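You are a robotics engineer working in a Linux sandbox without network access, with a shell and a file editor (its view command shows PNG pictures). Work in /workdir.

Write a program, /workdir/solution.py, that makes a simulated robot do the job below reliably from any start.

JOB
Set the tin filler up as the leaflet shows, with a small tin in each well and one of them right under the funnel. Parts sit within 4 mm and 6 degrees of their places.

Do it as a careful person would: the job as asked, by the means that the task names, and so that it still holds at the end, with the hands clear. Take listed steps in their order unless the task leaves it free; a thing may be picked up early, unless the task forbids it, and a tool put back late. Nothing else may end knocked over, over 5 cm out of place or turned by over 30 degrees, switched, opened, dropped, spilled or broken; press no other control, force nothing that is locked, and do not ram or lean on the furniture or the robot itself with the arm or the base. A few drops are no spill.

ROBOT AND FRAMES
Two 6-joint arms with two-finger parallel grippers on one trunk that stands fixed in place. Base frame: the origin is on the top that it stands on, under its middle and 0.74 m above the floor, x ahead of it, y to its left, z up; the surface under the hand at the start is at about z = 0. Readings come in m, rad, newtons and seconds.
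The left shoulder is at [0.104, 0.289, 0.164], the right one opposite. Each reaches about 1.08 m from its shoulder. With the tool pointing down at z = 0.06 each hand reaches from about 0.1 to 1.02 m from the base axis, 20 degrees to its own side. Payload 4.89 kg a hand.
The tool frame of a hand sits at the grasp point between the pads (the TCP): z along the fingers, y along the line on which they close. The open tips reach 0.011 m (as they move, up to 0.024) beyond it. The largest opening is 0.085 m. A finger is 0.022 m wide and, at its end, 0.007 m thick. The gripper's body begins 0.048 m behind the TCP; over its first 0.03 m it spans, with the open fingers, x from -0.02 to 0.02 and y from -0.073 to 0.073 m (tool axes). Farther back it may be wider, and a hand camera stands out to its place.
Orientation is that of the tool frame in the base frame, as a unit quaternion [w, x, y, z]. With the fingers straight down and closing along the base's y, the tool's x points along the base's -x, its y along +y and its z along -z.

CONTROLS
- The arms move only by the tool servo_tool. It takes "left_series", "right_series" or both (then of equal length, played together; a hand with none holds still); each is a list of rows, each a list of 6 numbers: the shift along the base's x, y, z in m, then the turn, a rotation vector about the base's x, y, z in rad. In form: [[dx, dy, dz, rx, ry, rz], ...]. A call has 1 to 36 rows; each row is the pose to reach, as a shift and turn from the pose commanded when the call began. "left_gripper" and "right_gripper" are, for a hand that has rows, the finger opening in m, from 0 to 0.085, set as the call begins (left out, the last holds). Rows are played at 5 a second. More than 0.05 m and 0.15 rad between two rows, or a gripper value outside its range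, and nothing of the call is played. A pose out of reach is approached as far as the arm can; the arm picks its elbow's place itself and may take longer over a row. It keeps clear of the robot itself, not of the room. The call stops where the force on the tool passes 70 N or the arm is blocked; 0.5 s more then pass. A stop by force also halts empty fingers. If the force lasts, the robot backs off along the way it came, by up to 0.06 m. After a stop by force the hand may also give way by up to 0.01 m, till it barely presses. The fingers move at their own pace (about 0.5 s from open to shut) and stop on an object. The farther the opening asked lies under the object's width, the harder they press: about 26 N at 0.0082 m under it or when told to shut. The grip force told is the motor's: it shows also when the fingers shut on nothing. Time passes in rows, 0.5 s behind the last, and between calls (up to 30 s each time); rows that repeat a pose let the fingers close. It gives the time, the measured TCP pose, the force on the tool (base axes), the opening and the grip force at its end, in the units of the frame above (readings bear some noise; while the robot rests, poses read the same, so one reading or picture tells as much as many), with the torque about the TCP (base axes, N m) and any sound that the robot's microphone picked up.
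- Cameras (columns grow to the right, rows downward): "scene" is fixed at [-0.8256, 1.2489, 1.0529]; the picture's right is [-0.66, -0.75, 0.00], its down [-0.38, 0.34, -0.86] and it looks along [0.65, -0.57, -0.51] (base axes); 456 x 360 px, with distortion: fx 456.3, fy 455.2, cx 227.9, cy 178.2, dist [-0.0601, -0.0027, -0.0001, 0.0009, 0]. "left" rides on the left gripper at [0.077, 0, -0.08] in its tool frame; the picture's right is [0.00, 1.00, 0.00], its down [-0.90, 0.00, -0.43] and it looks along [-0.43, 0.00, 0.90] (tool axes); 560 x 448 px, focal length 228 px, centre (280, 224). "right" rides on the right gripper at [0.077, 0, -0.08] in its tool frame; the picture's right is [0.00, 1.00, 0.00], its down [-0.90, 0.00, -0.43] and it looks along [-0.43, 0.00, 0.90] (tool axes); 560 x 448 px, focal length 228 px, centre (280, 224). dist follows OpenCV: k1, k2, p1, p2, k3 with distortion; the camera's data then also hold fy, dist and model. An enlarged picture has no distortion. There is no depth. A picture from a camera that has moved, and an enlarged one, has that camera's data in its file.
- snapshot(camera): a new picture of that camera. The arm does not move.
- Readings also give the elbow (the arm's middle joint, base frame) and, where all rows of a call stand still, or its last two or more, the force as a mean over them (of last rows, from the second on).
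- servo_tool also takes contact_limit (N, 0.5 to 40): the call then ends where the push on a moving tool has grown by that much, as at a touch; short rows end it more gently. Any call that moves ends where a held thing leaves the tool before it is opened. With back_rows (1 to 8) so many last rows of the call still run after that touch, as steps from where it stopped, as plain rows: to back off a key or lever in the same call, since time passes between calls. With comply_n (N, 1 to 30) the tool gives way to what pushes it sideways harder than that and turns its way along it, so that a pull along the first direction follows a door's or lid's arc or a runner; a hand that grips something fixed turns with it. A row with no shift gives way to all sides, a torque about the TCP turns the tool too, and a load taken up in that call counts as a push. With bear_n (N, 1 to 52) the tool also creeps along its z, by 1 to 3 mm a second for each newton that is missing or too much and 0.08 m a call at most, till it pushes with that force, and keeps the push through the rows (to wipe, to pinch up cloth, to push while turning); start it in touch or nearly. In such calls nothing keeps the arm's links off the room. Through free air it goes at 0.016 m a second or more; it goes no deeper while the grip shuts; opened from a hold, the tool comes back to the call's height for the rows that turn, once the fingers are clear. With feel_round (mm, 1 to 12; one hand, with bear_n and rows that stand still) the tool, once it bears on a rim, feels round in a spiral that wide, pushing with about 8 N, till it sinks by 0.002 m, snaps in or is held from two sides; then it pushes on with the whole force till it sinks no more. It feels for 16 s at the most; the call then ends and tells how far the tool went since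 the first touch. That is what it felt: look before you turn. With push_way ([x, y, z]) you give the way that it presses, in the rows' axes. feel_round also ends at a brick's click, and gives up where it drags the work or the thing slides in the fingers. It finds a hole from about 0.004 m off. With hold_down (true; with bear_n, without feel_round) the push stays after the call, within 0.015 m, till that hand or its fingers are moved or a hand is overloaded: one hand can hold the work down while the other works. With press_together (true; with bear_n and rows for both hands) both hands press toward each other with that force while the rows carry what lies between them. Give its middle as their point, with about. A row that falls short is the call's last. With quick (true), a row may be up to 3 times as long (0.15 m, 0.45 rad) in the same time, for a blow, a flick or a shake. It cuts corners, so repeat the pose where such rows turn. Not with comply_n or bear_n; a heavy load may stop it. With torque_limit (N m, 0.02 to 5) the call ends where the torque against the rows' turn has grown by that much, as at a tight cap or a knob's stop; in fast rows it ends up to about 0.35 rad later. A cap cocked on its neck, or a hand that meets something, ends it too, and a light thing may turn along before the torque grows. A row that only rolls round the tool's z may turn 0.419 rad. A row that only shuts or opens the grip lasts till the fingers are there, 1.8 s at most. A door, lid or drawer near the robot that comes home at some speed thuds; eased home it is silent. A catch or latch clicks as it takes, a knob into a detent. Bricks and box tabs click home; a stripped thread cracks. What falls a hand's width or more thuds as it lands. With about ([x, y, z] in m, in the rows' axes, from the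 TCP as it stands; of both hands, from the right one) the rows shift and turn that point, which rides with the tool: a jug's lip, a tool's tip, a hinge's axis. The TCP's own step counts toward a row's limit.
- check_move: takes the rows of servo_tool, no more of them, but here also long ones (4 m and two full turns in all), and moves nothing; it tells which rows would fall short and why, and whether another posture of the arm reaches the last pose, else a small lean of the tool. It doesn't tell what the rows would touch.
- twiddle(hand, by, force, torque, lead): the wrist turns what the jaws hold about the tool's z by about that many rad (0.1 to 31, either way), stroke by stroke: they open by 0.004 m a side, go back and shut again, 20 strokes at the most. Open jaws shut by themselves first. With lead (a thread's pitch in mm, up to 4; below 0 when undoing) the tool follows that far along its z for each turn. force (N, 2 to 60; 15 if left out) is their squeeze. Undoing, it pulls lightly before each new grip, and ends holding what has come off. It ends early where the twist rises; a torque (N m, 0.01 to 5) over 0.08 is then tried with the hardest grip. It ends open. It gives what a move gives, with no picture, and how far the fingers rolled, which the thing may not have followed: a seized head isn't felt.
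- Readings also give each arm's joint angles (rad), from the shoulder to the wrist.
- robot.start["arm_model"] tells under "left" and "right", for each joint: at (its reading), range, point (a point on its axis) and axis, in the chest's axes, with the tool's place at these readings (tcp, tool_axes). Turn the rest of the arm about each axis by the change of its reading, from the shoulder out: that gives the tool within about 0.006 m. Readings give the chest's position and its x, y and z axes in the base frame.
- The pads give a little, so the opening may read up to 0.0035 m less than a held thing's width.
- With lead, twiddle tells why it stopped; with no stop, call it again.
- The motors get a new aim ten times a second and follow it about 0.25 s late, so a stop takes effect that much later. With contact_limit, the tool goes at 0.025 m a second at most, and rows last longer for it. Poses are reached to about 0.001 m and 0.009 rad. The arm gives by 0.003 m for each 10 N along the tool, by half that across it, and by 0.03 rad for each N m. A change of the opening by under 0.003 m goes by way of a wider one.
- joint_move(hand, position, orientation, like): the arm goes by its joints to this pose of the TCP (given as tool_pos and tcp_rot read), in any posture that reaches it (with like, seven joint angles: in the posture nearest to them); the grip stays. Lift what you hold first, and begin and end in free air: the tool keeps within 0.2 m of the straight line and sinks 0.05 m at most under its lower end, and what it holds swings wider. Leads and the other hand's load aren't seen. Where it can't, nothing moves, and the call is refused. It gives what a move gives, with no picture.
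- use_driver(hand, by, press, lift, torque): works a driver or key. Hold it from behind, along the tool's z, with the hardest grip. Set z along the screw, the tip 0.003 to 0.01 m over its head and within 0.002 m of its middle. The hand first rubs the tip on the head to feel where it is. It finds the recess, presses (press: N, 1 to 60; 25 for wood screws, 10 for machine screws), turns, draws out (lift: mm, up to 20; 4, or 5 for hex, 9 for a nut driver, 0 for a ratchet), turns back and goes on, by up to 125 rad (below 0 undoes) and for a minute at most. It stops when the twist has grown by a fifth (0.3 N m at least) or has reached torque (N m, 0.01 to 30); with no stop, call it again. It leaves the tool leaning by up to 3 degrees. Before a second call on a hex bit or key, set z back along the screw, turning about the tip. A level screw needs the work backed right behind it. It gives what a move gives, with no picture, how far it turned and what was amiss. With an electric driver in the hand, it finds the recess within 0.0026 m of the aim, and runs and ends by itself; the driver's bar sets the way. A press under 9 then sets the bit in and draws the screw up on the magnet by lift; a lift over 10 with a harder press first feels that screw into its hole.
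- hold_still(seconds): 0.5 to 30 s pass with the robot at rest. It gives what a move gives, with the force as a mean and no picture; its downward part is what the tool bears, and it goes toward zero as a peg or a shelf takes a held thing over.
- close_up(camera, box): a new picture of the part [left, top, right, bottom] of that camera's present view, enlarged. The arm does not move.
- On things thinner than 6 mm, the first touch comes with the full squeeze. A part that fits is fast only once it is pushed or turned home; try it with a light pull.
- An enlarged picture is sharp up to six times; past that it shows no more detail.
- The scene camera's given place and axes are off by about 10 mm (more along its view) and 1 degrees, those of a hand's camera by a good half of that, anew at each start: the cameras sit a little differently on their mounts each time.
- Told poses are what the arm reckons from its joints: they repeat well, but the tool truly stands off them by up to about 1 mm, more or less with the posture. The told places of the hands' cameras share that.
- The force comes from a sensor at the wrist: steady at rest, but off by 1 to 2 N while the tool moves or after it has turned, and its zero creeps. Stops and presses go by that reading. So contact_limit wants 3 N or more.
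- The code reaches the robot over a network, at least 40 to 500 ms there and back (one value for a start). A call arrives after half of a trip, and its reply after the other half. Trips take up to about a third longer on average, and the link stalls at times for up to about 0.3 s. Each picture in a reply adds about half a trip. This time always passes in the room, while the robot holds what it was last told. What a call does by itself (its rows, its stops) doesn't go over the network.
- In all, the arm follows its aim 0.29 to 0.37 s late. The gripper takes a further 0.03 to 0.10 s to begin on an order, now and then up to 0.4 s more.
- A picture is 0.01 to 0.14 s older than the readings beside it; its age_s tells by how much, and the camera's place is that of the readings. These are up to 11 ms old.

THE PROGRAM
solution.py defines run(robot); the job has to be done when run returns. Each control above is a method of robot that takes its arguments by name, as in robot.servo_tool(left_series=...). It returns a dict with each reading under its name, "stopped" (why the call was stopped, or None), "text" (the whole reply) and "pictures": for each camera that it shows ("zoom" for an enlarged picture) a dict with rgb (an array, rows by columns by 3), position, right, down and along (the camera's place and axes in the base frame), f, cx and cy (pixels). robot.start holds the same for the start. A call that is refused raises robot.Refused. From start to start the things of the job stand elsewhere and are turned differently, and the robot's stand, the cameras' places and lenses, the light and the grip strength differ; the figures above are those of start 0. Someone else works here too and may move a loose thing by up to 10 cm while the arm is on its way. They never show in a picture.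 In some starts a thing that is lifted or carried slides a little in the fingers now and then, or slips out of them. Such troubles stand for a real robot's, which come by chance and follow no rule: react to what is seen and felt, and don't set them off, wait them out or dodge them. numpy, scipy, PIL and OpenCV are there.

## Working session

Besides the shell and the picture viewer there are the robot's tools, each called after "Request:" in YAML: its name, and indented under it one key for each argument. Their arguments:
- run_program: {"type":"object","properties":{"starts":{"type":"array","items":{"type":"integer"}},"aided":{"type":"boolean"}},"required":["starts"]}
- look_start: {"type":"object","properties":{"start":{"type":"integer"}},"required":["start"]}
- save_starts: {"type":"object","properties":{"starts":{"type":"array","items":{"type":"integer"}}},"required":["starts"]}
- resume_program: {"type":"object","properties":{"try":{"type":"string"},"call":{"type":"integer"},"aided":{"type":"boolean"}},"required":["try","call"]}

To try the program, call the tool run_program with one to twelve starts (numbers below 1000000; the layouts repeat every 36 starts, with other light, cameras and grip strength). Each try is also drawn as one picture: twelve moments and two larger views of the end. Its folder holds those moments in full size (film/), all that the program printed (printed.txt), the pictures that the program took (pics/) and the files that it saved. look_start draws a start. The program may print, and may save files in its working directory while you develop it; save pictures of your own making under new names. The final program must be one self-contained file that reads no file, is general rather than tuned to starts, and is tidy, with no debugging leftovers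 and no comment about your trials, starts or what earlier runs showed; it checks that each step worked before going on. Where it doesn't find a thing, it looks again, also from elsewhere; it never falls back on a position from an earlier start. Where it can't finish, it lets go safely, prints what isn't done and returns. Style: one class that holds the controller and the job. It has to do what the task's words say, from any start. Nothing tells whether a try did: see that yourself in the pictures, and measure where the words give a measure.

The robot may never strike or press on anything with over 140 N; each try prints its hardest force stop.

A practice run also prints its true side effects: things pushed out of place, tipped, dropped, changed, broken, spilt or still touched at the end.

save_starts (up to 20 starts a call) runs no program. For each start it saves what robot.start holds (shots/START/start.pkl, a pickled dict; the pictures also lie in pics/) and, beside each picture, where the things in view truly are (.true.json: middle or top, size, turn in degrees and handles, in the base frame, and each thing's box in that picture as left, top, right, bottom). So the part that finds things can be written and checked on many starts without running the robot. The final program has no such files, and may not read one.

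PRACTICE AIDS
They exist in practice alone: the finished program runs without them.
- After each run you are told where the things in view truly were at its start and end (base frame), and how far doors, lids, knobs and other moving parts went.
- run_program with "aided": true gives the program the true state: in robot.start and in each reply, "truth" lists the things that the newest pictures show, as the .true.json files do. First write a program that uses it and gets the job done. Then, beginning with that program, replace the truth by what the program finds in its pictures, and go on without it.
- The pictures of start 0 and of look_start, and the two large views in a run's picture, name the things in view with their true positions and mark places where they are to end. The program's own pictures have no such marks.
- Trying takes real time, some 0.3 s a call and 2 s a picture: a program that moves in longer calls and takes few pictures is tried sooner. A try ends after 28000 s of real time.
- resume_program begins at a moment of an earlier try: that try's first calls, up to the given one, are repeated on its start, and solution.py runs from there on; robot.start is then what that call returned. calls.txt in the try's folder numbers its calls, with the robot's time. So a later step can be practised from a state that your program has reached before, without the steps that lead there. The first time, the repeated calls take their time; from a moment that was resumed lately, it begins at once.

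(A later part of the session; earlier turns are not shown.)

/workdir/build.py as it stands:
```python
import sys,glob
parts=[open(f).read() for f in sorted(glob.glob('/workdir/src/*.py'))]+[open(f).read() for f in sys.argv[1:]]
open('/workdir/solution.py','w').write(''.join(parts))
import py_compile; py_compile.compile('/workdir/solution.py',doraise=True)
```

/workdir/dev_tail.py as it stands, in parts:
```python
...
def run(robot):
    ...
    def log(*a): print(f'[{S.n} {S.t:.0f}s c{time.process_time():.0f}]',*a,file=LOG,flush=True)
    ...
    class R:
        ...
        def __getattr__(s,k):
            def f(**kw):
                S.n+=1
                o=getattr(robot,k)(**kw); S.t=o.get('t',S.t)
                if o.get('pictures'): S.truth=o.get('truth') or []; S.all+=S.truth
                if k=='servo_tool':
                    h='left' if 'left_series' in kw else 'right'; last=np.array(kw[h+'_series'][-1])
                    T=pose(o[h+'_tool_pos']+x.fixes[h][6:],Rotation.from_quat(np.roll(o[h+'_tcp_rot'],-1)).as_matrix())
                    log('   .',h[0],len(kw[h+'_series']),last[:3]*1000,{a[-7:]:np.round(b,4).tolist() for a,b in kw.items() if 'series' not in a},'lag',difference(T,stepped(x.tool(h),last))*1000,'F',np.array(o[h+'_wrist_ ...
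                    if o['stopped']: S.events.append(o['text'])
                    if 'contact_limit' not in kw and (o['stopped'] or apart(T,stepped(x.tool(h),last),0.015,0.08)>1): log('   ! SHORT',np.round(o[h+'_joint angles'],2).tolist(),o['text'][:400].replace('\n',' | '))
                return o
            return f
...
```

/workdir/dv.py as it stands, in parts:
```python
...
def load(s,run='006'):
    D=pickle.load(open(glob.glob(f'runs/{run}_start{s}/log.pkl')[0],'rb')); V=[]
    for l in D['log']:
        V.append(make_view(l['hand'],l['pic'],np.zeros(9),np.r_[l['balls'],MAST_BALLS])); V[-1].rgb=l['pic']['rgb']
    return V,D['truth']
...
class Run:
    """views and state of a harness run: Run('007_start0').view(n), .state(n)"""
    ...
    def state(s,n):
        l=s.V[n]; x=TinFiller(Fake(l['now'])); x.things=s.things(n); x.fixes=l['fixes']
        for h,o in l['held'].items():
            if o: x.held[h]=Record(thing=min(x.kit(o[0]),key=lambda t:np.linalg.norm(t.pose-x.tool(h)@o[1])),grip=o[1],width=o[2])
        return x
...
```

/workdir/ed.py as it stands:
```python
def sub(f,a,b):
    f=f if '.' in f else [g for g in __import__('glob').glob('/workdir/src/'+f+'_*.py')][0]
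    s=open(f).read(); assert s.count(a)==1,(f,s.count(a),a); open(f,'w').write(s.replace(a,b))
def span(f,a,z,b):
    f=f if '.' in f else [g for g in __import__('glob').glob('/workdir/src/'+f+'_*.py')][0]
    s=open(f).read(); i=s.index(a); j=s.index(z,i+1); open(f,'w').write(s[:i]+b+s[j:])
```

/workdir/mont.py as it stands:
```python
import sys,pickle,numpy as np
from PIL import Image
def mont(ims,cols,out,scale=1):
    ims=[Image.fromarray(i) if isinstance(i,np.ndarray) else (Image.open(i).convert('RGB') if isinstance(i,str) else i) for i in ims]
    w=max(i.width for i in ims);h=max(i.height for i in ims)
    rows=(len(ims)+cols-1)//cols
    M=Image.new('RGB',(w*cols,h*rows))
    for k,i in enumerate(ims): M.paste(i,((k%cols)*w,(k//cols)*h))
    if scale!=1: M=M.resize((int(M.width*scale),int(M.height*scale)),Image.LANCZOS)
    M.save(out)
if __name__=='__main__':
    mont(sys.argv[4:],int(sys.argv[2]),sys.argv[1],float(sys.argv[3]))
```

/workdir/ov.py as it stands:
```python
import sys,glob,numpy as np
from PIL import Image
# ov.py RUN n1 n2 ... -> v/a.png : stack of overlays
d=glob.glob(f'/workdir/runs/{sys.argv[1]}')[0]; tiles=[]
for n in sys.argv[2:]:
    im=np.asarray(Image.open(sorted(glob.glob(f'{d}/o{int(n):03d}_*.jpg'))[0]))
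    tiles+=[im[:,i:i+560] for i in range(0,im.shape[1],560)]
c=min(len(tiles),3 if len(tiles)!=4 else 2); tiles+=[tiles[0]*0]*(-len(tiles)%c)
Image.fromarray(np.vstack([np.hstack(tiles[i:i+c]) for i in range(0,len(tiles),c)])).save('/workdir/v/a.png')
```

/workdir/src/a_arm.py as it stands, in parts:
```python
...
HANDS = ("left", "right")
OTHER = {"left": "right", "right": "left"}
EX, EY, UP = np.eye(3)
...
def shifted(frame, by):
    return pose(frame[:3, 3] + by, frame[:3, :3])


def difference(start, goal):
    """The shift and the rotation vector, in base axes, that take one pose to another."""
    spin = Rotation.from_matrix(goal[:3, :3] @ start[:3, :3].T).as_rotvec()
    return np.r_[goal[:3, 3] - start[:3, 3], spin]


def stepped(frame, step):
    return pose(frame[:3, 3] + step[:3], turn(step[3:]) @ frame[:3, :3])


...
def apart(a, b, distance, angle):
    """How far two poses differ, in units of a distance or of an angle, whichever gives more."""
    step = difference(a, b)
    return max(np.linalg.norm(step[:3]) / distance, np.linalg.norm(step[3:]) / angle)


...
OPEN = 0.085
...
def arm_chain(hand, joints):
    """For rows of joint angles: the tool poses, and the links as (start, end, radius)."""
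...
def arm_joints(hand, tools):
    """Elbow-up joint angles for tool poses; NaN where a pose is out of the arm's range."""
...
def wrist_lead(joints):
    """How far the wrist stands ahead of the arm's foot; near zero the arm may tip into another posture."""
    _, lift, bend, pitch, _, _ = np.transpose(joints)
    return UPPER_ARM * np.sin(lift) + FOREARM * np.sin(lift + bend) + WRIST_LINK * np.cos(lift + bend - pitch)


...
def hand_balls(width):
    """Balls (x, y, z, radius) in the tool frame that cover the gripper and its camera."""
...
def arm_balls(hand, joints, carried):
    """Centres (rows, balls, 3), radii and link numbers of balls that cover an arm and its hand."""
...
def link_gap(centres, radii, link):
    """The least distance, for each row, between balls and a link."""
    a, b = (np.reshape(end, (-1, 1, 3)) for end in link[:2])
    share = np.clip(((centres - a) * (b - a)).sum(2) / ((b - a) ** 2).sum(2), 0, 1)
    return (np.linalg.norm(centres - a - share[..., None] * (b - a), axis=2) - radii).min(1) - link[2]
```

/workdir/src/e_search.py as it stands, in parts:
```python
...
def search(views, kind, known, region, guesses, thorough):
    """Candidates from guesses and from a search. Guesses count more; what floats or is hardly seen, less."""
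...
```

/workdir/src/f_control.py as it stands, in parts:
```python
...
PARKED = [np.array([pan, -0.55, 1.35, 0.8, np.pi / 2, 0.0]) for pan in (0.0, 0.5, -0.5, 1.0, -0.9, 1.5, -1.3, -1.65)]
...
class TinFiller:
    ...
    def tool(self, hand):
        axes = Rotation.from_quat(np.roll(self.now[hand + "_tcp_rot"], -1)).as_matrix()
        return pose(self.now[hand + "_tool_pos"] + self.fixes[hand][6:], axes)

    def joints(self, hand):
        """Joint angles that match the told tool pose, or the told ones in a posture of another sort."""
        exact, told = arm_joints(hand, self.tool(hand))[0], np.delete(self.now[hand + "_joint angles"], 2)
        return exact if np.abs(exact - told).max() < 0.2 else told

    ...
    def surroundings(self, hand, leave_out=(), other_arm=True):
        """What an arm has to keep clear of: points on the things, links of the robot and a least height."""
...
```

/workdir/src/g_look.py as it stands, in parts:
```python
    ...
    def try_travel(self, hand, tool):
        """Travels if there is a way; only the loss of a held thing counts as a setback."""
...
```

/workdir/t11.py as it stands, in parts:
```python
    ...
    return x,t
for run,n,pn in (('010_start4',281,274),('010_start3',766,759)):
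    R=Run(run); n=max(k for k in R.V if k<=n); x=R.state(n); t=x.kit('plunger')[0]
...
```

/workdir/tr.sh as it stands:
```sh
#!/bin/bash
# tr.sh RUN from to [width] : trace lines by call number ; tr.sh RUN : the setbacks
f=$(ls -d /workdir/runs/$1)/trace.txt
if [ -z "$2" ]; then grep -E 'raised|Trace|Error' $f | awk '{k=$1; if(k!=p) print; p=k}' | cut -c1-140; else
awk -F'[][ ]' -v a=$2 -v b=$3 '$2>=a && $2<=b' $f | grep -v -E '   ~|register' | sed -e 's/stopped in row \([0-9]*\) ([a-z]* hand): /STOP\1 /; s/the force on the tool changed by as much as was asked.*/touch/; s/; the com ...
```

Request:
run_program:
  starts: [4,5,9,11,13,14]
  aided: true

```text
start 4: the program ran to its end; ended at 809 s after 384 calls; force stops 0; side effects: none; picture: runs/011_start4/film.png
truly, at the start (base frame, m): filler base middle [0.33, 0.08, 0.018], turned -94.0 degrees; turntable middle [0.425, -0.223, 0.028], turned 165.0 degrees; small tin middle [0.125, -0.061, 0.01], turned -54.0 degrees; small tin middle [0.07, -0.21, 0.01], turned 3.0 degrees; small tin middle [0.273, -0.267, 0.015], turned -90.0 degrees; filler post middle [0.27, 0.382, 0.056], turned -85.0 degrees; filler post middle [0.275, 0.322, 0.056], turned -85.0 degrees; funnel bridge middle [0.372, 0.477, 0.023], turned 5.0 degrees; dropping funnel middle [0.472, 0.366, 0.06], turned -85.0 degrees; plunger middle [0.036, 0.137, 0.029], turned -147.0 degrees; filler leaflet middle [0.64, -0.105, 0.133], turned -90.0 degrees; grey parts tray middle [0.378, 0.407, 0.045], turned -85.0 degrees; pink sock middle [0.615, 0.308, 0.016], its own corners (two of the hem, then the upper outer ends) [[0.684, 0.298, 0.01], [0.577, 0.288, 0.049], [0.658, 0.307, 0.002], [0.659, 0.252, 0.009]],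 the middle of its top edge [0.611, 0.352, 0.001], 40% lying open; cream muslin middle [0.33, 0.604, 0.017], its own corners [[0.439, 0.57, 0.001], [0.339, 0.588, 0.001], [0.252, 0.687, 0.002], [0.359, 0.556, 0.051]], 24% lying open; pink sock middle [0.547, 0.601, 0.011], its own corners (two of the hem, then the upper outer ends) [[0.469, 0.563, 0.003], [0.573, 0.598, 0.019], [0.566, 0.584, 0.002], [0.55, 0.603, 0.001]], the middle of its top edge [0.549, 0.682, 0.005], 45% lying open; black parts tray middle [0.365, -0.195, 0.006], turned -90.0 degrees
truly, at the end (base frame, m): filler base middle [0.33, 0.08, 0.018], turned -94.0 degrees; turntable middle [0.313, 0.081, 0.037], turned 146.0 degrees; small tin middle [0.285, 0.04, 0.028], turned -29.0 degrees; small tin middle [0.291, 0.126, 0.028], turned 43.0 degrees; small tin middle [0.364, 0.078, 0.028], turned -64.0 degrees; filler post middle [0.355, -0.028, 0.065], turned 180.0 degrees; filler post middle [0.37, 0.182, 0.065], turned -102.0 degrees; funnel bridge middle [0.362, 0.077, 0.104], turned -94.0 degrees; dropping funnel middle [0.362, 0.077, 0.105], turned -129.0 degrees; plunger middle [0.362, 0.077, 0.132], turned 42.0 degrees
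Setback: a bridge slipped out of the fingers
Setback: a plunger slipped out of the fingers
The tin filler is set up.
calls 384 pics 167 t 809 cpu 204

start 5: the program ran to its end; ended at 721 s after 316 calls; force stops 0; side effects: none; picture: runs/011_start5/film.png
truly, at the start (base frame, m): filler base middle [0.382, 0.098, 0.018], turned -94.0 degrees; turntable middle [0.405, -0.21, 0.028], turned -59.0 degrees; small tin middle [0.256, -0.154, 0.015], turned -84.0 degrees; small tin middle [0.264, -0.225, 0.015], turned -84.0 degrees; small tin middle [0.271, -0.297, 0.015], turned -84.0 degrees; filler post middle [0.254, 0.314, 0.056], turned -89.0 degrees; funnel bridge middle [0.428, 0.486, 0.02], turned -176.0 degrees; dropping funnel middle [0.453, 0.344, 0.06], turned -89.0 degrees; plunger middle [0.195, 0.152, 0.029], turned 162.0 degrees; filler leaflet middle [0.64, -0.04, 0.133], turned -90.0 degrees; pink sock middle [0.615, 0.308, 0.016], its own corners (two of the hem, then the upper outer ends) [[0.684, 0.298, 0.01], [0.577, 0.288, 0.049], [0.658, 0.307, 0.002], [0.659, 0.252, 0.009]], the middle of its top edge [0.611, 0.352, 0.001], 40% lying open; pink sock middle [0.547, 0.601, 0.011], its own corners (two of the hem, then the upper outer ends) [[0.469, 0.563, 0.003], [0.573, 0.598, 0.019], [0.566, 0.584, 0.002], [0.55, 0.603, 0.001]], the middle of its top edge [0.549, 0.682, 0.005], 45% lying open; black parts tray middle [0.355, -0.216, 0.006], turned -84.0 degrees; grey parts tray middle [0.362, 0.392, 0.045], turned -89.0 degrees; cream muslin middle [0.33, 0.604, 0.017], its own corners [[0.439, 0.57, 0.001], [0.339, 0.588, 0.001], [0.252, 0.687, 0.002], [0.359, 0.556, 0.051]], 24% lying open
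truly, at the end (base frame, m): filler base middle [0.382, 0.098, 0.018], turned -94.0 degrees; turntable middle [0.364, 0.099, 0.037], turned 26.0 degrees; small tin middle [0.337, 0.057, 0.028], turned -59.0 degrees; small tin middle [0.414, 0.095, 0.028], turned -43.0 degrees; small tin middle [0.343, 0.144, 0.028], turned -41.0 degrees; filler post middle [0.407, -0.009, 0.065], turned 173.0 degrees; filler post middle [0.422, 0.2, 0.065], turned -98.0 degrees; funnel bridge middle [0.414, 0.096, 0.104], turned 85.0 degrees; dropping funnel middle [0.414, 0.095, 0.105], turned -124.0 degrees; plunger middle [0.414, 0.095, 0.132], turned 131.0 degrees
The tin filler is set up.
calls 316 pics 139 t 721 cpu 189

start 9: the program ran to its end; ended at 835 s after 343 calls; force stops 0; side effects: none; picture: runs/011_start9/film.png
truly, at the start (base frame, m): filler base middle [0.382, -0.021, 0.018], turned 171.0 degrees; turntable middle [0.415, -0.295, 0.028], turned -65.0 degrees; small tin middle [0.273, -0.223, 0.015], turned -90.0 degrees; small tin middle [0.088, -0.222, 0.01], turned 47.0 degrees; small tin middle [0.252, -0.3, 0.015], turned -110.0 degrees; filler post middle [0.257, 0.273, 0.056], turned -91.0 degrees; funnel bridge middle [0.256, 0.393, 0.02], turned -179.0 degrees; dropping funnel middle [0.457, 0.233, 0.06], turned -91.0 degrees; plunger middle [0.08, 0.2, 0.029], turned -172.0 degrees; filler leaflet middle [0.64, -0.205, 0.133], turned -90.0 degrees; pink sock middle [0.615, 0.209, 0.016], its own corners (two of the hem, then the upper outer ends) [[0.684, 0.198, 0.01], [0.577, 0.189, 0.049], [0.658, 0.207, 0.002], [0.659, 0.152, 0.009]], the middle of its top edge [0.611, 0.253, 0.001], 40% lying open; pink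 sock middle [0.547, 0.502, 0.011], its own corners (two of the hem, then the upper outer ends) [[0.469, 0.464, 0.003], [0.572, 0.498, 0.019], [0.566, 0.484, 0.002], [0.55, 0.504, 0.001]], the middle of its top edge [0.549, 0.582, 0.005], 45% lying open; black parts tray middle [0.365, -0.295, 0.006], turned -90.0 degrees; grey parts tray middle [0.368, 0.285, 0.045], turned -91.0 degrees; green face cloth middle [0.33, -0.525, 0.031], its own corners [[0.356, -0.48, 0.003], [0.256, -0.492, 0.003], [0.268, -0.575, 0.003], [0.434, -0.518, 0.005]], 18% lying open; door lever middle [0.772, 0.712, 0.281], turned to -0.0 degrees (shut 0.0, open 40.0)
truly, at the end (base frame, m): filler base middle [0.382, -0.021, 0.018], turned 171.0 degrees; turntable middle [0.385, -0.003, 0.037], turned -69.0 degrees; small tin middle [0.377, -0.053, 0.028], turned -70.0 degrees; small tin middle [0.347, 0.029, 0.028], turned 83.0 degrees; small tin middle [0.431, 0.015, 0.028], turned -75.0 degrees; filler post middle [0.48, -0.069, 0.065], turned -134.0 degrees; filler post middle [0.274, -0.036, 0.065], turned -108.0 degrees; funnel bridge middle [0.377, -0.053, 0.104], turned -9.0 degrees; dropping funnel middle [0.377, -0.053, 0.105], turned -124.0 degrees; plunger middle [0.377, -0.053, 0.132], turned 79.0 degrees
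truly, parts that move: door lever turns from 0 (shut) to 40 (open) degrees: -0 at the start, -0 to -0 on the way, -0 at the end
The tin filler is set up.
calls 343 pics 147 t 835 cpu 215

start 11: the program ran to its end; ended at 1155 s after 470 calls; force stops 0; side effects: none; picture: runs/011_start11/film.png
truly, at the start (base frame, m): filler base middle [0.336, 0.085, 0.018], turned -85.0 degrees; turntable middle [0.415, -0.195, 0.028], turned -65.0 degrees; small tin middle [0.139, -0.14, 0.01], turned -45.0 degrees; small tin middle [0.273, -0.195, 0.015], turned -90.0 degrees; small tin middle [0.273, -0.267, 0.015], turned -90.0 degrees; filler post middle [0.247, 0.38, 0.056], turned -89.0 degrees; filler post middle [0.248, 0.32, 0.056], turned -89.0 degrees; funnel bridge middle [0.251, 0.461, 0.021], turned -9.0 degrees; dropping funnel middle [0.401, 0.254, 0.03], turned 175.0 degrees; plunger middle [0.309, 0.314, 0.034], turned -137.0 degrees; filler leaflet middle [0.64, -0.105, 0.133], turned -90.0 degrees; pink sock middle [0.615, 0.308, 0.016], its own corners (two of the hem, then the upper outer ends) [[0.684, 0.298, 0.01], [0.577, 0.288, 0.049], [0.658, 0.307, 0.002], [0.659, 0.252, 0.009]], the middle of its top edge [0.611, 0.352, 0.001], 40% lying open; black parts tray middle [0.365, -0.195, 0.006], turned -90.0 degrees; pink sock middle [0.547, 0.601, 0.011], its own corners (two of the hem, then the upper outer ends) [[0.469, 0.563, 0.003], [0.573, 0.598, 0.019], [0.566, 0.584, 0.002], [0.55, 0.603, 0.001]], the middle of its top edge [0.549, 0.682, 0.005], 45% lying open; grey parts tray middle [0.357, 0.397, 0.045], turned -89.0 degrees; cream muslin middle [0.33, 0.604, 0.017], its own corners [[0.439, 0.57, 0.001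], [0.339, 0.588, 0.001], [0.252, 0.687, 0.002], [0.359, 0.556, 0.051]], 24% lying open
truly, at the end (base frame, m): filler base middle [0.336, 0.085, 0.018], turned -85.0 degrees; turntable middle [0.319, 0.083, 0.037], turned -85.0 degrees; small tin middle [0.369, 0.087, 0.028], turned -11.0 degrees; small tin middle [0.298, 0.038, 0.028], turned -70.0 degrees; small tin middle [0.291, 0.124, 0.028], turned -70.0 degrees; filler post middle [0.377, -0.017, 0.065], turned 180.0 degrees; filler post middle [0.36, 0.192, 0.065], turned -111.0 degrees; funnel bridge middle [0.369, 0.087, 0.104], turned -85.0 degrees; dropping funnel middle [0.368, 0.087, 0.105], turned -154.0 degrees; plunger middle [0.309, 0.314, 0.034], turned -137.0 degrees
Setback: a tin has been moved
Setback: the left arm fell short
Setback: the left arm fell short
Setback: the left arm fell short
Setback: the left arm fell short
Setback: the left arm fell short
Setback: the left arm fell short
Setback: the left arm fell short
Setback: the left arm fell short
Not in place: plunger
calls 470 pics 193 t 1155 cpu 250

start 13: the program ran to its end; ended at 657 s after 317 calls; force stops 0; side effects: none; picture: runs/011_start13/film.png
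truly, at the start (base frame, m): filler base middle [0.398, 0.087, 0.018], turned -95.0 degrees; turntable middle [0.415, -0.195, 0.028], turned -65.0 degrees; small tin middle [0.176, -0.05, 0.01], turned -98.0 degrees; small tin middle [0.273, -0.195, 0.015], turned -90.0 degrees; small tin middle [0.137, -0.231, 0.01], turned -92.0 degrees; filler post middle [0.252, 0.398, 0.056], turned -95.0 degrees; filler post middle [0.247, 0.338, 0.056], turned -95.0 degrees; funnel bridge middle [0.368, 0.474, 0.023], turned -5.0 degrees; dropping funnel middle [0.495, 0.286, 0.058], turned 174.0 degrees; plunger middle [0.143, 0.273, 0.029], turned -88.0 degrees; filler leaflet middle [0.64, -0.105, 0.133], turned -90.0 degrees; pink sock middle [0.615, 0.308, 0.016], its own corners (two of the hem, then the upper outer ends) [[0.684, 0.298, 0.01], [0.577, 0.288, 0.049], [0.658, 0.307, 0.002], [0.659, 0.252, 0.009]], the middle of its top edge [0.611, 0.352, 0.001], 40% lying open; grey parts tray middle [0.363, 0.404, 0.045], turned -95.0 degrees; pink sock middle [0.547, 0.601, 0.011], its own corners (two of the hem, then the upper outer ends) [[0.469, 0.563, 0.003], [0.573, 0.598, 0.019], [0.566, 0.584, 0.002], [0.55, 0.603, 0.001]], the middle of its top edge [0.549, 0.682, 0.005], 45% lying open; black parts tray middle [0.365, -0.195, 0.006], turned -90.0 degrees; cream muslin middle [0.33, 0.604, 0.017], its own corners [[0.439, 0.57, 0.001], [0.339, 0.588, 0.001], [0.252, 0.687, 0.002], [0.359, 0.556, 0.051]], 24% lying open
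truly, at the end (base frame, m): filler base middle [0.398, 0.087, 0.018], turned -95.0 degrees; turntable middle [0.38, 0.088, 0.037], turned 26.0 degrees; small tin middle [0.352, 0.048, 0.028], turned -71.0 degrees; small tin middle [0.43, 0.084, 0.028], turned -64.0 degrees; small tin middle [0.359, 0.133, 0.028], turned -43.0 degrees; filler post middle [0.422, -0.02, 0.065], turned 165.0 degrees; filler post middle [0.438, 0.189, 0.065], turned -121.0 degrees; funnel bridge middle [0.43, 0.085, 0.104], turned -95.0 degrees; dropping funnel middle [0.43, 0.085, 0.105], turned 153.0 degrees; plunger middle [0.43, 0.085, 0.132], turned 26.0 degrees
The tin filler is set up.
calls 317 pics 140 t 657 cpu 201

start 14: the program ran to its end; ended at 746 s after 324 calls; force stops 0; side effects: none; picture: runs/011_start14/film.png
truly, at the start (base frame, m): filler base middle [0.319, -0.023, 0.018], turned -89.0 degrees; turntable middle [0.415, -0.295, 0.028], turned -65.0 degrees; small tin middle [0.124, -0.253, 0.01], turned 146.0 degrees; small tin middle [0.273, -0.367, 0.015], turned -90.0 degrees; filler post middle [0.277, 0.284, 0.056], turned -88.0 degrees; filler post middle [0.278, 0.224, 0.056], turned -88.0 degrees; funnel bridge middle [0.366, 0.36, 0.023], turned -4.0 degrees; dropping funnel middle [0.508, 0.156, 0.029], turned 16.0 degrees; pink sock middle [0.615, 0.209, 0.016], its own corners (two of the hem, then the upper outer ends) [[0.684, 0.198, 0.01], [0.577, 0.189, 0.049], [0.658, 0.207, 0.002], [0.659, 0.152, 0.009]], the middle of its top edge [0.611, 0.253, 0.001], 40% lying open; filler leaflet middle [0.646, -0.23, 0.133], turned -89.0 degrees; grey parts tray middle [0.386, 0.302, 0.045], turned -88.0 degrees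; black parts tray middle [0.365, -0.295, 0.006], turned -90.0 degrees; green face cloth middle [0.33, -0.525, 0.031], its own corners [[0.356, -0.48, 0.003], [0.256, -0.492, 0.003], [0.268, -0.575, 0.003], [0.434, -0.518, 0.005]], 18% lying open; pink sock middle [0.547, 0.502, 0.011], its own corners (two of the hem, then the upper outer ends) [[0.469, 0.464, 0.003], [0.572, 0.498, 0.019], [0.566, 0.484, 0.002], [0.55, 0.504, 0.001]], the middle of its top edge [0.549, 0.582, 0.005], 45% lying open
truly, at the end (base frame, m): filler base middle [0.319, -0.023, 0.018], turned -89.0 degrees; turntable middle [0.301, -0.024, 0.037], turned 31.0 degrees; small tin middle [0.352, -0.023, 0.028], turned 177.0 degrees; small tin middle [0.277, -0.067, 0.028], turned -75.0 degrees; small tin middle [0.277, 0.019, 0.028], turned -75.0 degrees; filler post middle [0.353, -0.127, 0.065], turned -127.0 degrees; filler post middle [0.35, 0.082, 0.065], turned -99.0 degrees; funnel bridge middle [0.351, -0.023, 0.104], turned -89.0 degrees; dropping funnel middle [0.351, -0.022, 0.105], turned 61.0 degrees; plunger middle [0.351, -0.022, 0.132], turned 40.0 degrees
The tin filler is set up.
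calls 324 pics 142 t 746 cpu 183
```

```bash
cd /workdir; ./tr.sh 011_start11 | head -8; grep -E 'plan |do_step' runs/011_start11/trace.txt | cut -c1-160 | tail -22 | head -12; grep -h SHORT runs/011*/trace.txt | cut -c1-100
```

```text
[139 300s c103] lose raised Setback('a tin has been moved')
[349 796s c178] grasp raised Setback('the left arm fell short')
[352 807s c180] travel raised Setback('the left arm fell short: None')
[353 808s c180] travel raised Setback('the left arm fell short: None')
[356 814s c181] travel raised Setback('the left arm fell short: None')
[357 815s c181] travel raised Setback('the left arm fell short: None')
[370 856s c190] grasp raised Setback('the left arm fell short')
[386 901s c199] grasp raised Setback('the left arm fell short')
[349 796s c178] do_step raised Setback('the left arm fell short')
[362 829s c187] do_step plunger
[366 842s c189] plan plunger 1 0.0 [] left 6.27 0.024 take [278.5 355.1  44. ] [-1.7 -5.2 -8.3] put [376.   96.5 183.3] [-6.2 -7.4 -2.6]
[370 856s c190] do_step raised Setback('the left arm fell short')
[378 873s c196] do_step plunger
[382 886s c199] plan plunger 1 0.0 [] left 7.2 0.024 take [278.7 355.   44.1] [-1.7 -5.2 -8.4] put [376.2  96.8 183.3] [-6.2 -7.4 -2.6]
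[386 901s c199] do_step raised Setback('the left arm fell short')
[393 917s c206] do_step plunger
[398 935s c209] plan plunger 1 0.0 [] left 7.85 0.024 take [279.1 354.5  43.6] [-1.6 -5.3 -8.3] put [376.6  96.9 183.3] [-6.2 -7.4 -2.6]
[402 952s c210] do_step raised Setback('the left arm fell short')
[410 969s c217] do_step plunger
[414 982s c219] plan plunger 1 0.0 [] left 6.87 0.024 take [278.5 355.   44. ] [-1.7 -5.2 -8.3] put [376.4  96.8 183.3] [-6.2 -7.4 -2.6]
[352 807s c180]    ! SHORT [1.01, -0.04, 0.0, 2.02, 1.82, 2.17, 1.45] t: 806.6 | left_tool_pos: [0.2
[353 808s c180]    ! SHORT [1.01, -0.04, 0.0, 2.03, 1.82, 2.17, 1.45] t: 807.9 | left_tool_pos: [0.2
[356 814s c181]    ! SHORT [0.97, 0.05, 0.0, 2.04, 2.06, 2.0, 1.82] t: 814.0 | left_tool_pos: [0.288
[357 815s c181]    ! SHORT [0.97, 0.04, 0.0, 2.04, 2.06, 2.0, 1.81] t: 815.4 | left_tool_pos: [0.288
[185 374s c135]    ! SHORT [-1.15, -0.72, 0.0, 2.44, 1.39, 1.34, -2.66] t: 374.2 | left_tool_pos: [0
[25 26s c3]    ! SHORT [1.02, -0.0, 0.0, 1.51, 1.51, 1.64, 1.49] t: 26.5 | left_tool_pos: [0.2186, -
[233 461s c135]    ! SHORT [0.54, 0.28, 0.0, 1.66, 1.73, 1.22, -2.11] t: 460.9 | left_tool_pos: [0.4
[323 654s c166]    ! SHORT [1.19, 0.19, 0.0, 1.79, 2.44, 1.96, -0.01] t: 653.6 | left_tool_pos: [-0.
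[27 36s c3]    ! SHORT [1.01, 0.0, 0.0, 1.5, 1.51, 1.63, 1.51] t: 36.3 | left_tool_pos: [0.2197, -0.
```

```bash
cd /workdir && ./tr.sh 011_start11 343 357 170; ./tr.sh 011_start4 231 235 170; ./tr.sh 011_start4 322 324 170;./tr.sh 011_start4 24 27 170;  grep -h SHORT runs/011_start11/trace.txt | head -1; python3 - <<'E'
import pickle
D=pickle.load(open('/workdir/runs/011_start11/log.pkl','rb'))
print(D['events'][-1][-700:] if D['events'] else None)
E
python3 ov.py 011_start11 346 348
```

```text
[343 781s] . l 5 [-6.5 14.9 -34.3] {G0.085} lag [-0.5 -0.6 0.5 -5.3 0.5 2.3] F [6.9 -7.3 12.4] w85.1 g0.2 
[345 786s] . l 14 [-32.7 77.1 9.6] {G0.085} lag [-0.1 0.4 0. -0.9 1.5 -6.9] F [3.2 -3.5 6. ] w85.1 g0.0 
[346 786s] refit plunger [344, 346] sup 0.35 share 1.89 moved [-0.3 0.2 -0. ] err[0.4 -0.3 -0.1] T90.2/90
[346 786s] plan plunger 1 0.0 [] left 6.18 0.024 take [278.5 355.2 44.3] [-1.7 -5.2 -8.4] put [376.6 96.7 183.3] [-6.2 -7.4 -2.6]
[346 786s] grasp
[347 791s] . l 10 [8.3 62.5 8.4] {G0.085} lag [0. 0.1 -0.3 -0.9 1.6 7.2] F [3.6 -1.6 1.4] w85.1 g0.1 
[348 791s] fit plunger [348] sup 0.31 share 0.95 moved [0.5 0.9 0. ] err[0.9 0.6 -0.1] T90.2/90
[349 796s] . l 19 [0.6 0.6 -90.1] {L7, G0.0356} lag [0.5 0.5 -25.7 -2.5 0.2 -1.9] F [-1.2 -0.4 0.4] w35.9 g0.0 
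[349 796s] grasp raised Setback('the left arm fell short')
[349 796s] do_step raised Setback('the left arm fell short')
[350 798s] . l 9 [6.8 20.8 33.5] {L10} lag [-0.5 -0.6 0.2 0. 0. 0. ] F [0.4 0. -0.6] w35.9 g0.0 
[351 800s] . l 6 [0.4 0.4 29.9] {L18} lag [0.4 0.5 -0.3 0. 0. 0. ] F [0.7 -0.2 -0.4] w35.9 g0.0 
[351 800s] review
[352 807s] . l 23 [-58. -375.4 2.6] {G0.085} lag [-43.4 -55. -49.4 -147.5 -207.2 52.4] F [1.6 -2. 5.2] w84.7 g0.1 
[352 807s] ! SHORT [1.01, -0.04, 0.0, 2.02, 1.82, 2.17, 1.45] t: 806.6 | left_tool_pos: [0.2785, 0.0763, 0.2195] | left_tcp_rot: [0.254, -0.184, 0.934, 0.171] | left_wris
[352 807s] travel raised Setback('the left arm fell short: None')
[353 808s] . l 14 [-245. 136.7 338.4] {G0.085} lag [-245.2 136.5 338.4 -63.3 669.2 -1341.1] F [2.2 -2.5 5.2] w84.7 g0.1 
[353 808s] ! SHORT [1.01, -0.04, 0.0, 2.03, 1.82, 2.17, 1.45] t: 807.9 | left_tool_pos: [0.2787, 0.0765, 0.2195] | left_tcp_rot: [0.253, -0.184, 0.934, 0.171] | left_wris
[353 808s] travel raised Setback('the left arm fell short: None')
[354 810s] . l 6 [-60.5 7.9 -49.6] {G0.085} lag [0.5 -0.2 -0.3 -0.7 -0.2 1.9] F [1.6 -1.7 3.3] w85.1 g0.1 
[356 814s] . l 14 [126.1 -77.4 19.3] {G0.085} lag [55. -16.7 16.6 11.9 84. 748.6] F [3.5 -3.4 7.5] w84.7 g0.0 
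[356 814s] ! SHORT [0.97, 0.05, 0.0, 2.04, 2.06, 2.0, 1.82] t: 814.0 | left_tool_pos: [0.2888, 0.0239, 0.1729] | left_tcp_rot: [0.207, -0.397, 0.893, 0.047] | left_wrist_
[356 814s] travel raised Setback('the left arm fell short: None')
[357 815s] . l 31 [-195.7 112.4 412.2] {G0.085} lag [-195.8 113.4 410.1 -114.9 158. -1398.6] F [3.5 -3.3 7.3] w85.1 g0.1 
[357 815s] ! SHORT [0.97, 0.04, 0.0, 2.04, 2.06, 2.0, 1.81] t: 815.4 | left_tool_pos: [0.2889, 0.0229, 0.175] | left_tcp_rot: [0.207, -0.396, 0.893, 0.047] | left_wrist_f
[357 815s] travel raised Setback('the left arm fell short: None')
[231 456s] . l 3 [0. 0. 0.] {G0.013} lag [-0.5 -0.2 0.9 -7.9 -2.3 0.1] F [0. 0.2 -0.6] w22.4 g23.6 
[231 456s] carry
[232 460s] . l 14 [0. -0. 69.7] {L18} lag [0.1 0.1 -0.3 3.7 2.2 -0.5] F [0.1 -0.2 -0.6] w19.6 g3.6 
[233 461s] . r 18 [-269. -266.9 368.7] {G0.085} lag [-269.1 -266.9 368.1 -486.6 0.3 -2084.7] F [0.8 -0.5 1.2] w84.7 g0.1 STOP2 the held thing left the tool
[233 461s] ! SHORT [0.54, 0.28, 0.0, 1.66, 1.73, 1.22, -2.11] t: 460.9 | left_tool_pos: [0.4263, 0.4827, 0.1125] | left_tcp_rot: [-0.005, -0.043, 0.999, -0.013] | left_wr
[233 461s] lose raised Setback('a bridge slipped out of the fingers')
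[233 461s] carry raised Setback('a bridge slipped out of the fingers')
[233 461s] do_step raised Setback('a bridge slipped out of the fingers')
[234 463s] . l 8 [0.3 1. 39.8] {L10} lag [-0.1 -0.3 -0.3 0. 0. -0. ] F [0. -0.8 0.1] w13.6 g0.0 
[235 465s] . l 3 [0. 0.2 10.1] {L18} lag [0.2 0.1 0.5 0. 0. 0. ] F [-0.4 0.7 0. ] w13.6 g0.1 
[235 465s] find bridge
[322 649s] . r 17 [-0.1 0.2 80. ] {L18} lag [-0. 1.2 0.2 -0.5 -2. -0.6] F [0.3 0.3 -0.5] w24.1 g19.2 
[323 654s] . r 27 [345. -111.6 170. ] {} lag [96. -109.2 23.4 631. -179.3 -449.7] F [1.2 0.4 2.4] w14.3 g0.1 STOP17 the held thing left the tool
[323 654s] ! SHORT [1.19, 0.19, 0.0, 1.79, 2.44, 1.96, -0.01] t: 653.6 | left_tool_pos: [-0.0624, 0.252, 0.5569] | left_tcp_rot: [0.0, 0.682, 0.731, -0.001] | left_wrist_
[323 654s] lose raised Setback('a plunger slipped out of the fingers')
[323 654s] travel raised Setback('a plunger slipped out of the fingers')
[323 654s] carry raised Setback('a plunger slipped out of the fingers')
[323 654s] do_step raised Setback('a plunger slipped out of the fingers')
[323 654s] find plunger
[324 657s] . r 10 [-71.1 -25.7 -113.8] {G0.085} lag [0.3 -0.5 1.6 -1.6 3.2 -2.4] F [1.1 -0.4 4.1] w85.1 g0.1 
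[25 26s] . l 24 [-312.3 375.9 193.5] {G0.085} lag [-250.5 270.8 148.8 73.7 46.8 -1881.9] F [0.8 -1.5 -0.6] w85.1 g0.0 
[25 26s] ! SHORT [1.02, -0.0, 0.0, 1.51, 1.51, 1.64, 1.49] t: 26.5 | left_tool_pos: [0.2186, -0.06, 0.375] | left_tcp_rot: [0.032, -0.237, 0.971, 0.006] | left_wrist_forc
[25 26s] travel raised Setback('the left arm fell short: None')
[26 30s] . r 11 [223.1 101.3 -227.5] {G0.085} lag [0.6 -0.2 0.2 9.1 -3.6 9. ] F [0.8 -0.3 0.6] w85.1 g0.1 
[352 807s c180]    ! SHORT [1.01, -0.04, 0.0, 2.02, 1.82, 2.17, 1.45] t: 806.6 | left_tool_pos: [0.2785, 0.0763, 0.2195] | left_tcp_rot: [0.254, -0.184, 0.934, 0.171] | left_wrist_force: [1.6, -2.0, 5.2] | left_wrist_torque: [-0.24, 0.55, 0.21] | left_width: 0.0847 | left_grasp_force: 0.1 | left_joint angles: [1.012, -0.044, 0.0, 2.025, 1.819, 2.175, 1.454] | left_elbow: [0.0439, 0.4319, 0.589] | left hand out of reach, approached as far as the arm can: row 19 (row 19: the arm would 
.0, 2.122, 2.122, 1.573, -0.958]
left_elbow: [0.056, 0.414, 0.5889]
right_tool_pos: [0.5204, 0.088, 0.3112]
right_tcp_rot: [0.0, 0.98, -0.001, -0.199]
right_wrist_force: [2.5, 10.2, -5.0]
right_wrist_torque: [-1.23, 0.57, 0.92]
right_width: 0.0847
right_grasp_force: 0.0
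right_joint angles: [0.562, 0.658, 0.0, 0.738, 1.052, 1.36, -2.615]
right_elbow: [0.2761, -0.275, 0.5]
left joints allow a turn about the tool's z of: [2.094, -4.014]
chest position: [0.0001, -0.0, 0.164]
chest axes: [[1.0, 0.0, 0.0], [0.0, 1.0, 0.0], [0.0, 0.0, 1.0]]
stopped in row 5 (left hand): the force on the tool changed by as much as was asked; the commanded pose now lies on the row's line, as far along as the tool got
```

View /workdir/v/a.png

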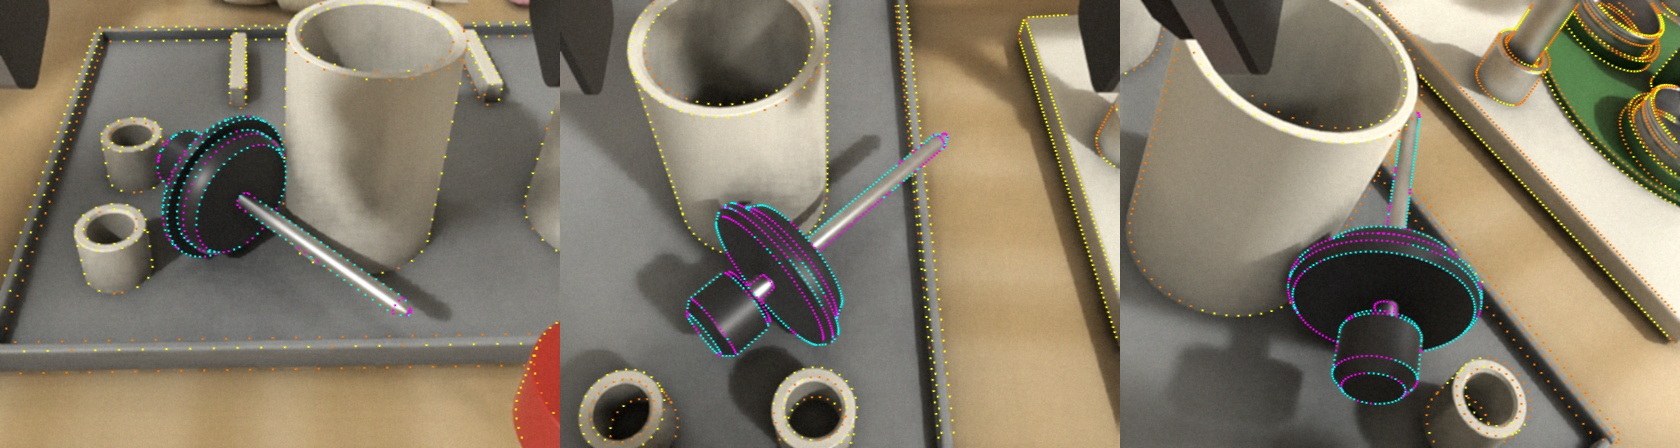

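```bash
cd /workdir && python3 - <<'E'
from ed import *
sub('dev_tail.py',"if 'contact_limit' not in kw and (o['stopped'] or apart(T,stepped(x.tool(h),last),0.015,0.08)>1): log('   ! SHORT',np.round(o[h+'_joint angles'],2).tolist(),o['text'][:400].replace('\\n',' | '))","if not o['stopped'] and apart(T,stepped(x.tool(h),last),0.008,0.05)>1: log('   ! SHORT',[np.round(o[g+'_joint angles'],2).tolist() for g in (h,OTHER[h])],[l for l in o['text'].split('\\n') if 'row' in l])")
E
cat > tail_t.py <<'E'

def run(robot):
    x=TinFiller(robot)
    ok=x.try_travel('left',arm_chain('left',PARKED[5])[0][0]); print(ok,x.now['left_joint angles'],x.now['right_joint angles'],[l for l in x.now['text'].split('\n') if 'row' in l])
E
python3 build.py tail_t.py; grep -h "^\[2[345] " runs/011_start4/trace.txt | cut -c1-60; sed -n 23,27p runs/011_start4/calls.txt
```

```text
[25 26s c3]    . l 24 [-312.3  375.9  193.5] {'gripper': 0.0
[25 26s c3]    ! SHORT [1.02, -0.0, 0.0, 1.51, 1.51, 1.64, 1
[25 26s c3] travel raised Setback('the left arm fell short: 
23 23.8 s close_up
24 24.0 s close_up
25 26.5 s servo_tool
26 29.5 s servo_tool
27 29.6 s snapshot
```

Request:
resume_program:
  try: "011_start4"
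  call: 24
  aided: true

```text
start 4: the program ran to its end; ended at 32 s after 2 calls; force stops 0; side effects: none; picture: runs/012_start4/film.png
truly, at the start (base frame, m): filler base middle [0.33, 0.08, 0.018], turned -94.0 degrees; turntable middle [0.425, -0.223, 0.028], turned 165.0 degrees; small tin middle [0.125, -0.061, 0.01], turned -54.0 degrees; small tin middle [0.07, -0.21, 0.01], turned 3.0 degrees; small tin middle [0.273, -0.267, 0.015], turned -90.0 degrees; filler post middle [0.27, 0.382, 0.056], turned -85.0 degrees; filler post middle [0.275, 0.322, 0.056], turned -85.0 degrees; funnel bridge middle [0.372, 0.477, 0.023], turned 5.0 degrees; dropping funnel middle [0.472, 0.366, 0.06], turned -85.0 degrees; plunger middle [0.036, 0.137, 0.029], turned -147.0 degrees; filler leaflet middle [0.64, -0.105, 0.133], turned -90.0 degrees; grey parts tray middle [0.378, 0.407, 0.045], turned -85.0 degrees; pink sock middle [0.615, 0.308, 0.016], its own corners (two of the hem, then the upper outer ends) [[0.684, 0.298, 0.01], [0.577, 0.288, 0.049], [0.658, 0.307, 0.002], [0.659, 0.252, 0.009]], the middle of its top edge [0.611, 0.352, 0.001], 40% lying open; cream muslin middle [0.33, 0.604, 0.017], its own corners [[0.439, 0.57, 0.001], [0.339, 0.588, 0.001], [0.252, 0.687, 0.002], [0.359, 0.556, 0.051]], 24% lying open; pink sock middle [0.547, 0.601, 0.011], its own corners (two of the hem, then the upper outer ends) [[0.469, 0.563, 0.003], [0.573, 0.598, 0.019], [0.566, 0.584, 0.002], [0.55, 0.603, 0.001]], the middle of its top edge [0.549, 0.682, 0.005], 45% lying open; black parts tray middle [0.365, -0.195, 0.006], turned -90.0 degrees
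truly, at the end (base frame, m): filler base middle [0.33, 0.08, 0.018], turned -94.0 degrees; turntable middle [0.425, -0.223, 0.028], turned 165.0 degrees; small tin middle [0.125, -0.061, 0.01], turned -54.0 degrees; small tin middle [0.07, -0.21, 0.01], turned 3.0 degrees; small tin middle [0.273, -0.267, 0.015], turned -90.0 degrees; filler post middle [0.27, 0.382, 0.056], turned -85.0 degrees; filler post middle [0.275, 0.322, 0.056], turned -85.0 degrees; funnel bridge middle [0.372, 0.477, 0.023], turned 5.0 degrees; dropping funnel middle [0.472, 0.366, 0.06], turned -85.0 degrees; plunger middle [0.036, 0.137, 0.029], turned -147.0 degrees
True [1.499, -0.55, 0.0, 1.347, 0.801, 1.571, 0.003] [-0.904, -0.55, 0.0, 1.349, 0.799, 1.566, -0.009] []
```

```bash
cd /workdir && cat > tail_t.py <<'E'

def run(robot):
    x=TinFiller(robot)
    print(x.now['left_joint angles'],x.now['right_joint angles'],[l for l in x.now['text'].split('\n') if 'row' in l])
    for k,d in enumerate(np.r_[np.eye(3),-np.eye(3)]):
        o=robot.check_move(left_series=[[*(d*r),0,0,0] for r in (0.005,0.01,0.02,0.04)]); print(d,o['text'][-330:].replace('\n',' | '))
E
python3 build.py tail_t.py
```

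```text
(no output)
```

Request:
resume_program:
  try: "011_start4"
  call: 25
  aided: true

```text
start 4: the program ran to its end; ended at 27 s after 6 calls; force stops 0; side effects: none; picture: runs/013_start4/film.png
truly, at the start (base frame, m): filler base middle [0.33, 0.08, 0.018], turned -94.0 degrees; turntable middle [0.425, -0.223, 0.028], turned 165.0 degrees; small tin middle [0.125, -0.061, 0.01], turned -54.0 degrees; small tin middle [0.07, -0.21, 0.01], turned 3.0 degrees; small tin middle [0.273, -0.267, 0.015], turned -90.0 degrees; filler post middle [0.27, 0.382, 0.056], turned -85.0 degrees; filler post middle [0.275, 0.322, 0.056], turned -85.0 degrees; funnel bridge middle [0.372, 0.477, 0.023], turned 5.0 degrees; dropping funnel middle [0.472, 0.366, 0.06], turned -85.0 degrees; plunger middle [0.036, 0.137, 0.029], turned -147.0 degrees; filler leaflet middle [0.64, -0.105, 0.133], turned -90.0 degrees; grey parts tray middle [0.378, 0.407, 0.045], turned -85.0 degrees; pink sock middle [0.615, 0.308, 0.016], its own corners (two of the hem, then the upper outer ends) [[0.684, 0.298, 0.01], [0.577, 0.288, 0.049], [0.658, 0.307, 0.002], [0.659, 0.252, 0.009]], the middle of its top edge [0.611, 0.352, 0.001], 40% lying open; cream muslin middle [0.33, 0.604, 0.017], its own corners [[0.439, 0.57, 0.001], [0.339, 0.588, 0.001], [0.252, 0.687, 0.002], [0.359, 0.556, 0.051]], 24% lying open; pink sock middle [0.547, 0.601, 0.011], its own corners (two of the hem, then the upper outer ends) [[0.469, 0.563, 0.003], [0.573, 0.598, 0.019], [0.566, 0.584, 0.002], [0.55, 0.603, 0.001]], the middle of its top edge [0.549, 0.682, 0.005], 45% lying open; black parts tray middle [0.365, -0.195, 0.006], turned -90.0 degrees
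truly, at the end (base frame, m): filler base middle [0.33, 0.08, 0.018], turned -94.0 degrees; turntable middle [0.425, -0.223, 0.028], turned 165.0 degrees; small tin middle [0.125, -0.061, 0.01], turned -54.0 degrees; small tin middle [0.07, -0.21, 0.01], turned 3.0 degrees; small tin middle [0.273, -0.267, 0.015], turned -90.0 degrees; filler post middle [0.27, 0.382, 0.056], turned -85.0 degrees; filler post middle [0.275, 0.322, 0.056], turned -85.0 degrees; funnel bridge middle [0.372, 0.477, 0.023], turned 5.0 degrees; dropping funnel middle [0.472, 0.366, 0.06], turned -85.0 degrees; plunger middle [0.036, 0.137, 0.029], turned -147.0 degrees; black parts tray middle [0.365, -0.195, 0.006], turned -90.0 degrees
[1.016, -0.003, 0.0, 1.506, 1.511, 1.635, 1.494] [-0.904, -0.55, 0.0, 1.349, 0.799, 1.566, -0.009] ['left hand out of reach, approached as far as the arm can: row 8 (row 8: the arm would meet the other arm; short by 0.023 m and 0.14 rad)']
[1. 0. 0.] every row is in reach
[0. 1. 0.] every row is in reach
[0. 0. 1.] left hand would fall short: row 1, 2, 3, 4 (row 1: the arm would meet the other arm; short by 0.005 m and 0.0 rad; no clear posture reaches the last pose from here; it does with the tool turned by [-0.227, -0.122, -0.017] rad about the base axes)
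[-1. -0. -0.] left hand would fall short: row 1, 2, 3, 4 (row 1: the arm would meet the other arm; short by 0.005 m and 0.0 rad; no clear posture reaches the last pose from here; it does with the tool turned by [-0.471, -0.244, -0.035] rad about the base axes)
[-0. -1. -0.] left hand would fall short: row 1, 2, 3, 4 (row 1: the arm would meet the other arm; short by 0.005 m and 0.0 rad; no clear posture reaches the last pose from here; it does with the tool turned by [-0.122, 0.227, 0.0] rad about the base axes)
[-0. -0. -1.] every row is in reach
```

```bash
cd /workdir && cat > t12.py <<'E'
from dv import *
def rep(x,h,j):
    c,r,o=arm_balls(h,j,hand_balls(OPEN)); out=[]
    L=[('oth%d'%i,l) for i,l in enumerate(x.surroundings(h).links)]
    for name,l in L:
        for k in range(2,10): out.append((link_gap(c[:,o==k],r[o==k],l)[0],k,name))
    for i,l in enumerate(arm_chain(h,j)[1][:6]):
        for k in range(max(i+3,6),10): out.append((link_gap(c[:,o==k],r[o==k],l)[0],k,'own%d'%i))
    print(h,np.round(j,2),np.round(x.joints(OTHER[h]),2),[(round(g*1000),k,n) for g,k,n in sorted(out)[:4]])
R=Run('011_start4'); rep(R.state(24),'left',np.array([1.016, -0.003, 1.506, 1.511, 1.635, 1.494]))
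R=Run('011_start11'); x=R.state(348)
rep(x,'left',arm_joints('left',shifted(x.tool('left'),-0.0644*UP))[0])
rep(x,'left',np.array([1.012, -0.044, 2.025, 1.819, 2.175, 1.454]))
rep(x,'left',np.array([0.97, 0.05, 2.04, 2.06, 2.0, 1.82]))
R=Run('010_start3'); x=R.state(max(k for k in R.V if k<117)); rep(x,'right',np.array([-1.02, -0.7, 2.42, 1.38, 1.4, -2.58]))
R=Run('010_start4'); x=R.state(325); rep(x,'right',x.joints('right'))
for s in (13,14):
  if 'SHORT' in open(f'runs/011_start{s}/trace.txt').read():
    R=Run(f'011_start{s}'); x=R.state(max(k for k in R.V if k<185))
    for h in HANDS: rep(x,h,np.array([-1.15, -0.72,  2.44, 1.39, 1.34, -2.66]))
E
python3 t12.py
```

```text
left [ 1.02 -0.    1.51  1.51  1.64  1.49] [-0.91 -0.55  1.35  0.8   1.57 -0.01] [(43, 9, 'oth4'), (45, 9, 'oth3'), (75, 8, 'own5'), (81, 8, 'oth4')]
left [-0.8  -0.45  2.53  1.55  1.33 -1.61] [ 0.56  0.66  0.74  1.05  1.36 -2.61] [(18, 9, 'own2'), (32, 9, 'own3'), (73, 8, 'own5'), (96, 9, 'own1')]
left [ 1.01 -0.04  2.02  1.82  2.17  1.45] [ 0.56  0.66  0.74  1.05  1.36 -2.61] [(35, 8, 'oth4'), (51, 7, 'oth4'), (55, 8, 'oth3'), (59, 8, 'own5')]
left [0.97 0.05 2.04 2.06 2.   1.82] [ 0.56  0.66  0.74  1.05  1.36 -2.61] [(38, 8, 'oth4'), (54, 8, 'oth3'), (57, 7, 'oth4'), (67, 8, 'own5')]
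right [-1.02 -0.7   2.42  1.38  1.4  -2.58] [1.17 0.5  1.6  2.51 1.61 0.11] [(-80, 2, 'oth11'), (-57, 3, 'oth9'), (-55, 3, 'oth11'), (-41, 2, 'oth9')]
right [0.82 0.15 1.75 2.03 1.62 0.38] [0.74 0.64 0.93 0.89 1.77 2.9 ] [(-3, 8, 'oth5'), (2, 7, 'oth5'), (7, 6, 'oth7'), (8, 6, 'oth6')]
left [-1.15 -0.72  2.44  1.39  1.34 -2.66] [ 0.77  0.41  2.07  3.25  1.44 -0.14] [(29, 9, 'own2'), (39, 9, 'own3'), (58, 4, 'oth14'), (73, 8, 'own5')]
right [-1.15 -0.72  2.44  1.39  1.34 -2.66] [-0.65 -0.73  2.55  1.73  0.88 -1.73] [(29, 9, 'own2'), (39, 9, 'own3'), (58, 4, 'oth14'), (73, 8, 'own5')]
```

```bash
cd /workdir && cat > tail_t.py <<'E'

import re,pickle
def gaps(x,h,J):
    c,r,o=arm_balls(h,J,hand_balls(OPEN)); out=[];names=[]
    for i,l in enumerate(x.surroundings(h).links):
        for k in range(2,10): out.append(link_gap(c[:,o==k],r[o==k],l)); names.append((k,'oth%d'%i))
    for i,l in enumerate(arm_chain(h,J)[1][:6]):
        for k in range(8,10): out.append(link_gap(c[:,o==k],r[o==k],l)+(0.04 if i==5 and k==8 else 0)); names.append((k,'own%d'%i))
    out=np.array(out); return out.min(0),[names[i] for i in out.argmin(0)]
def run(robot):
    x=TinFiller(robot); rng=np.random.default_rng(0); D=[]
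    for other in ([-0.9,-0.55,1.35,0.8,1.57,0],[0.56,0.4,1.0,1.05,1.36,-2.0],[0.7,0.1,1.7,1.8,1.57,0.3]):
        x.try_travel('left',arm_chain('left',[-0.1,0,1.5,1.5,1.57,0])[0][0]); x.try_travel('right',arm_chain('right',other)[0][0])
        h='left'; s=x.joints(h); n=0
        while n<110:
            g=rng.uniform([-1.3,-0.9,0.8,0.5,0.8,-2.8],[1.8,0.9,2.75,3.6,2.4,2.8]); J=np.linspace(s,g,80); T=arm_chain(h,J)[0]
            if T[-1,2,2]>0: continue
            G,N=gaps(x,h,J[::4])
            if G.min()>-0.015: continue
            G,N=gaps(x,h,J); e=np.argmax(G<-0.015); b=np.argmax(G<0.07)
            if T[:e+1,2,3].min()<0.02 or wrist_lead(J[:e+1]).min()<0.13 or b<3: continue
            J=np.r_[np.linspace(s,J[b-1],13)[1:],np.linspace(J[b-1],J[e],25)[1:]]
            rows=[difference(x.aims[h],t).tolist() for t in arm_chain(h,J)[0]]
            try: t=robot.check_move(left_series=rows)['text']
            except robot.Refused as r: continue
            n+=1; m=re.search(r'\(row (\d+): ([^;]*)',t); G,N=gaps(x,h,J); k=int(m[1])-1 if m else 35
            D.append(dict(other=x.joints('right'),J=J,k=k,why=m[2] if m else 'ok',G=G,N=N))
    pickle.dump(D,open('cm.pkl','wb'))
E
python3 build.py tail_t.py
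```

```text
(no output)
```

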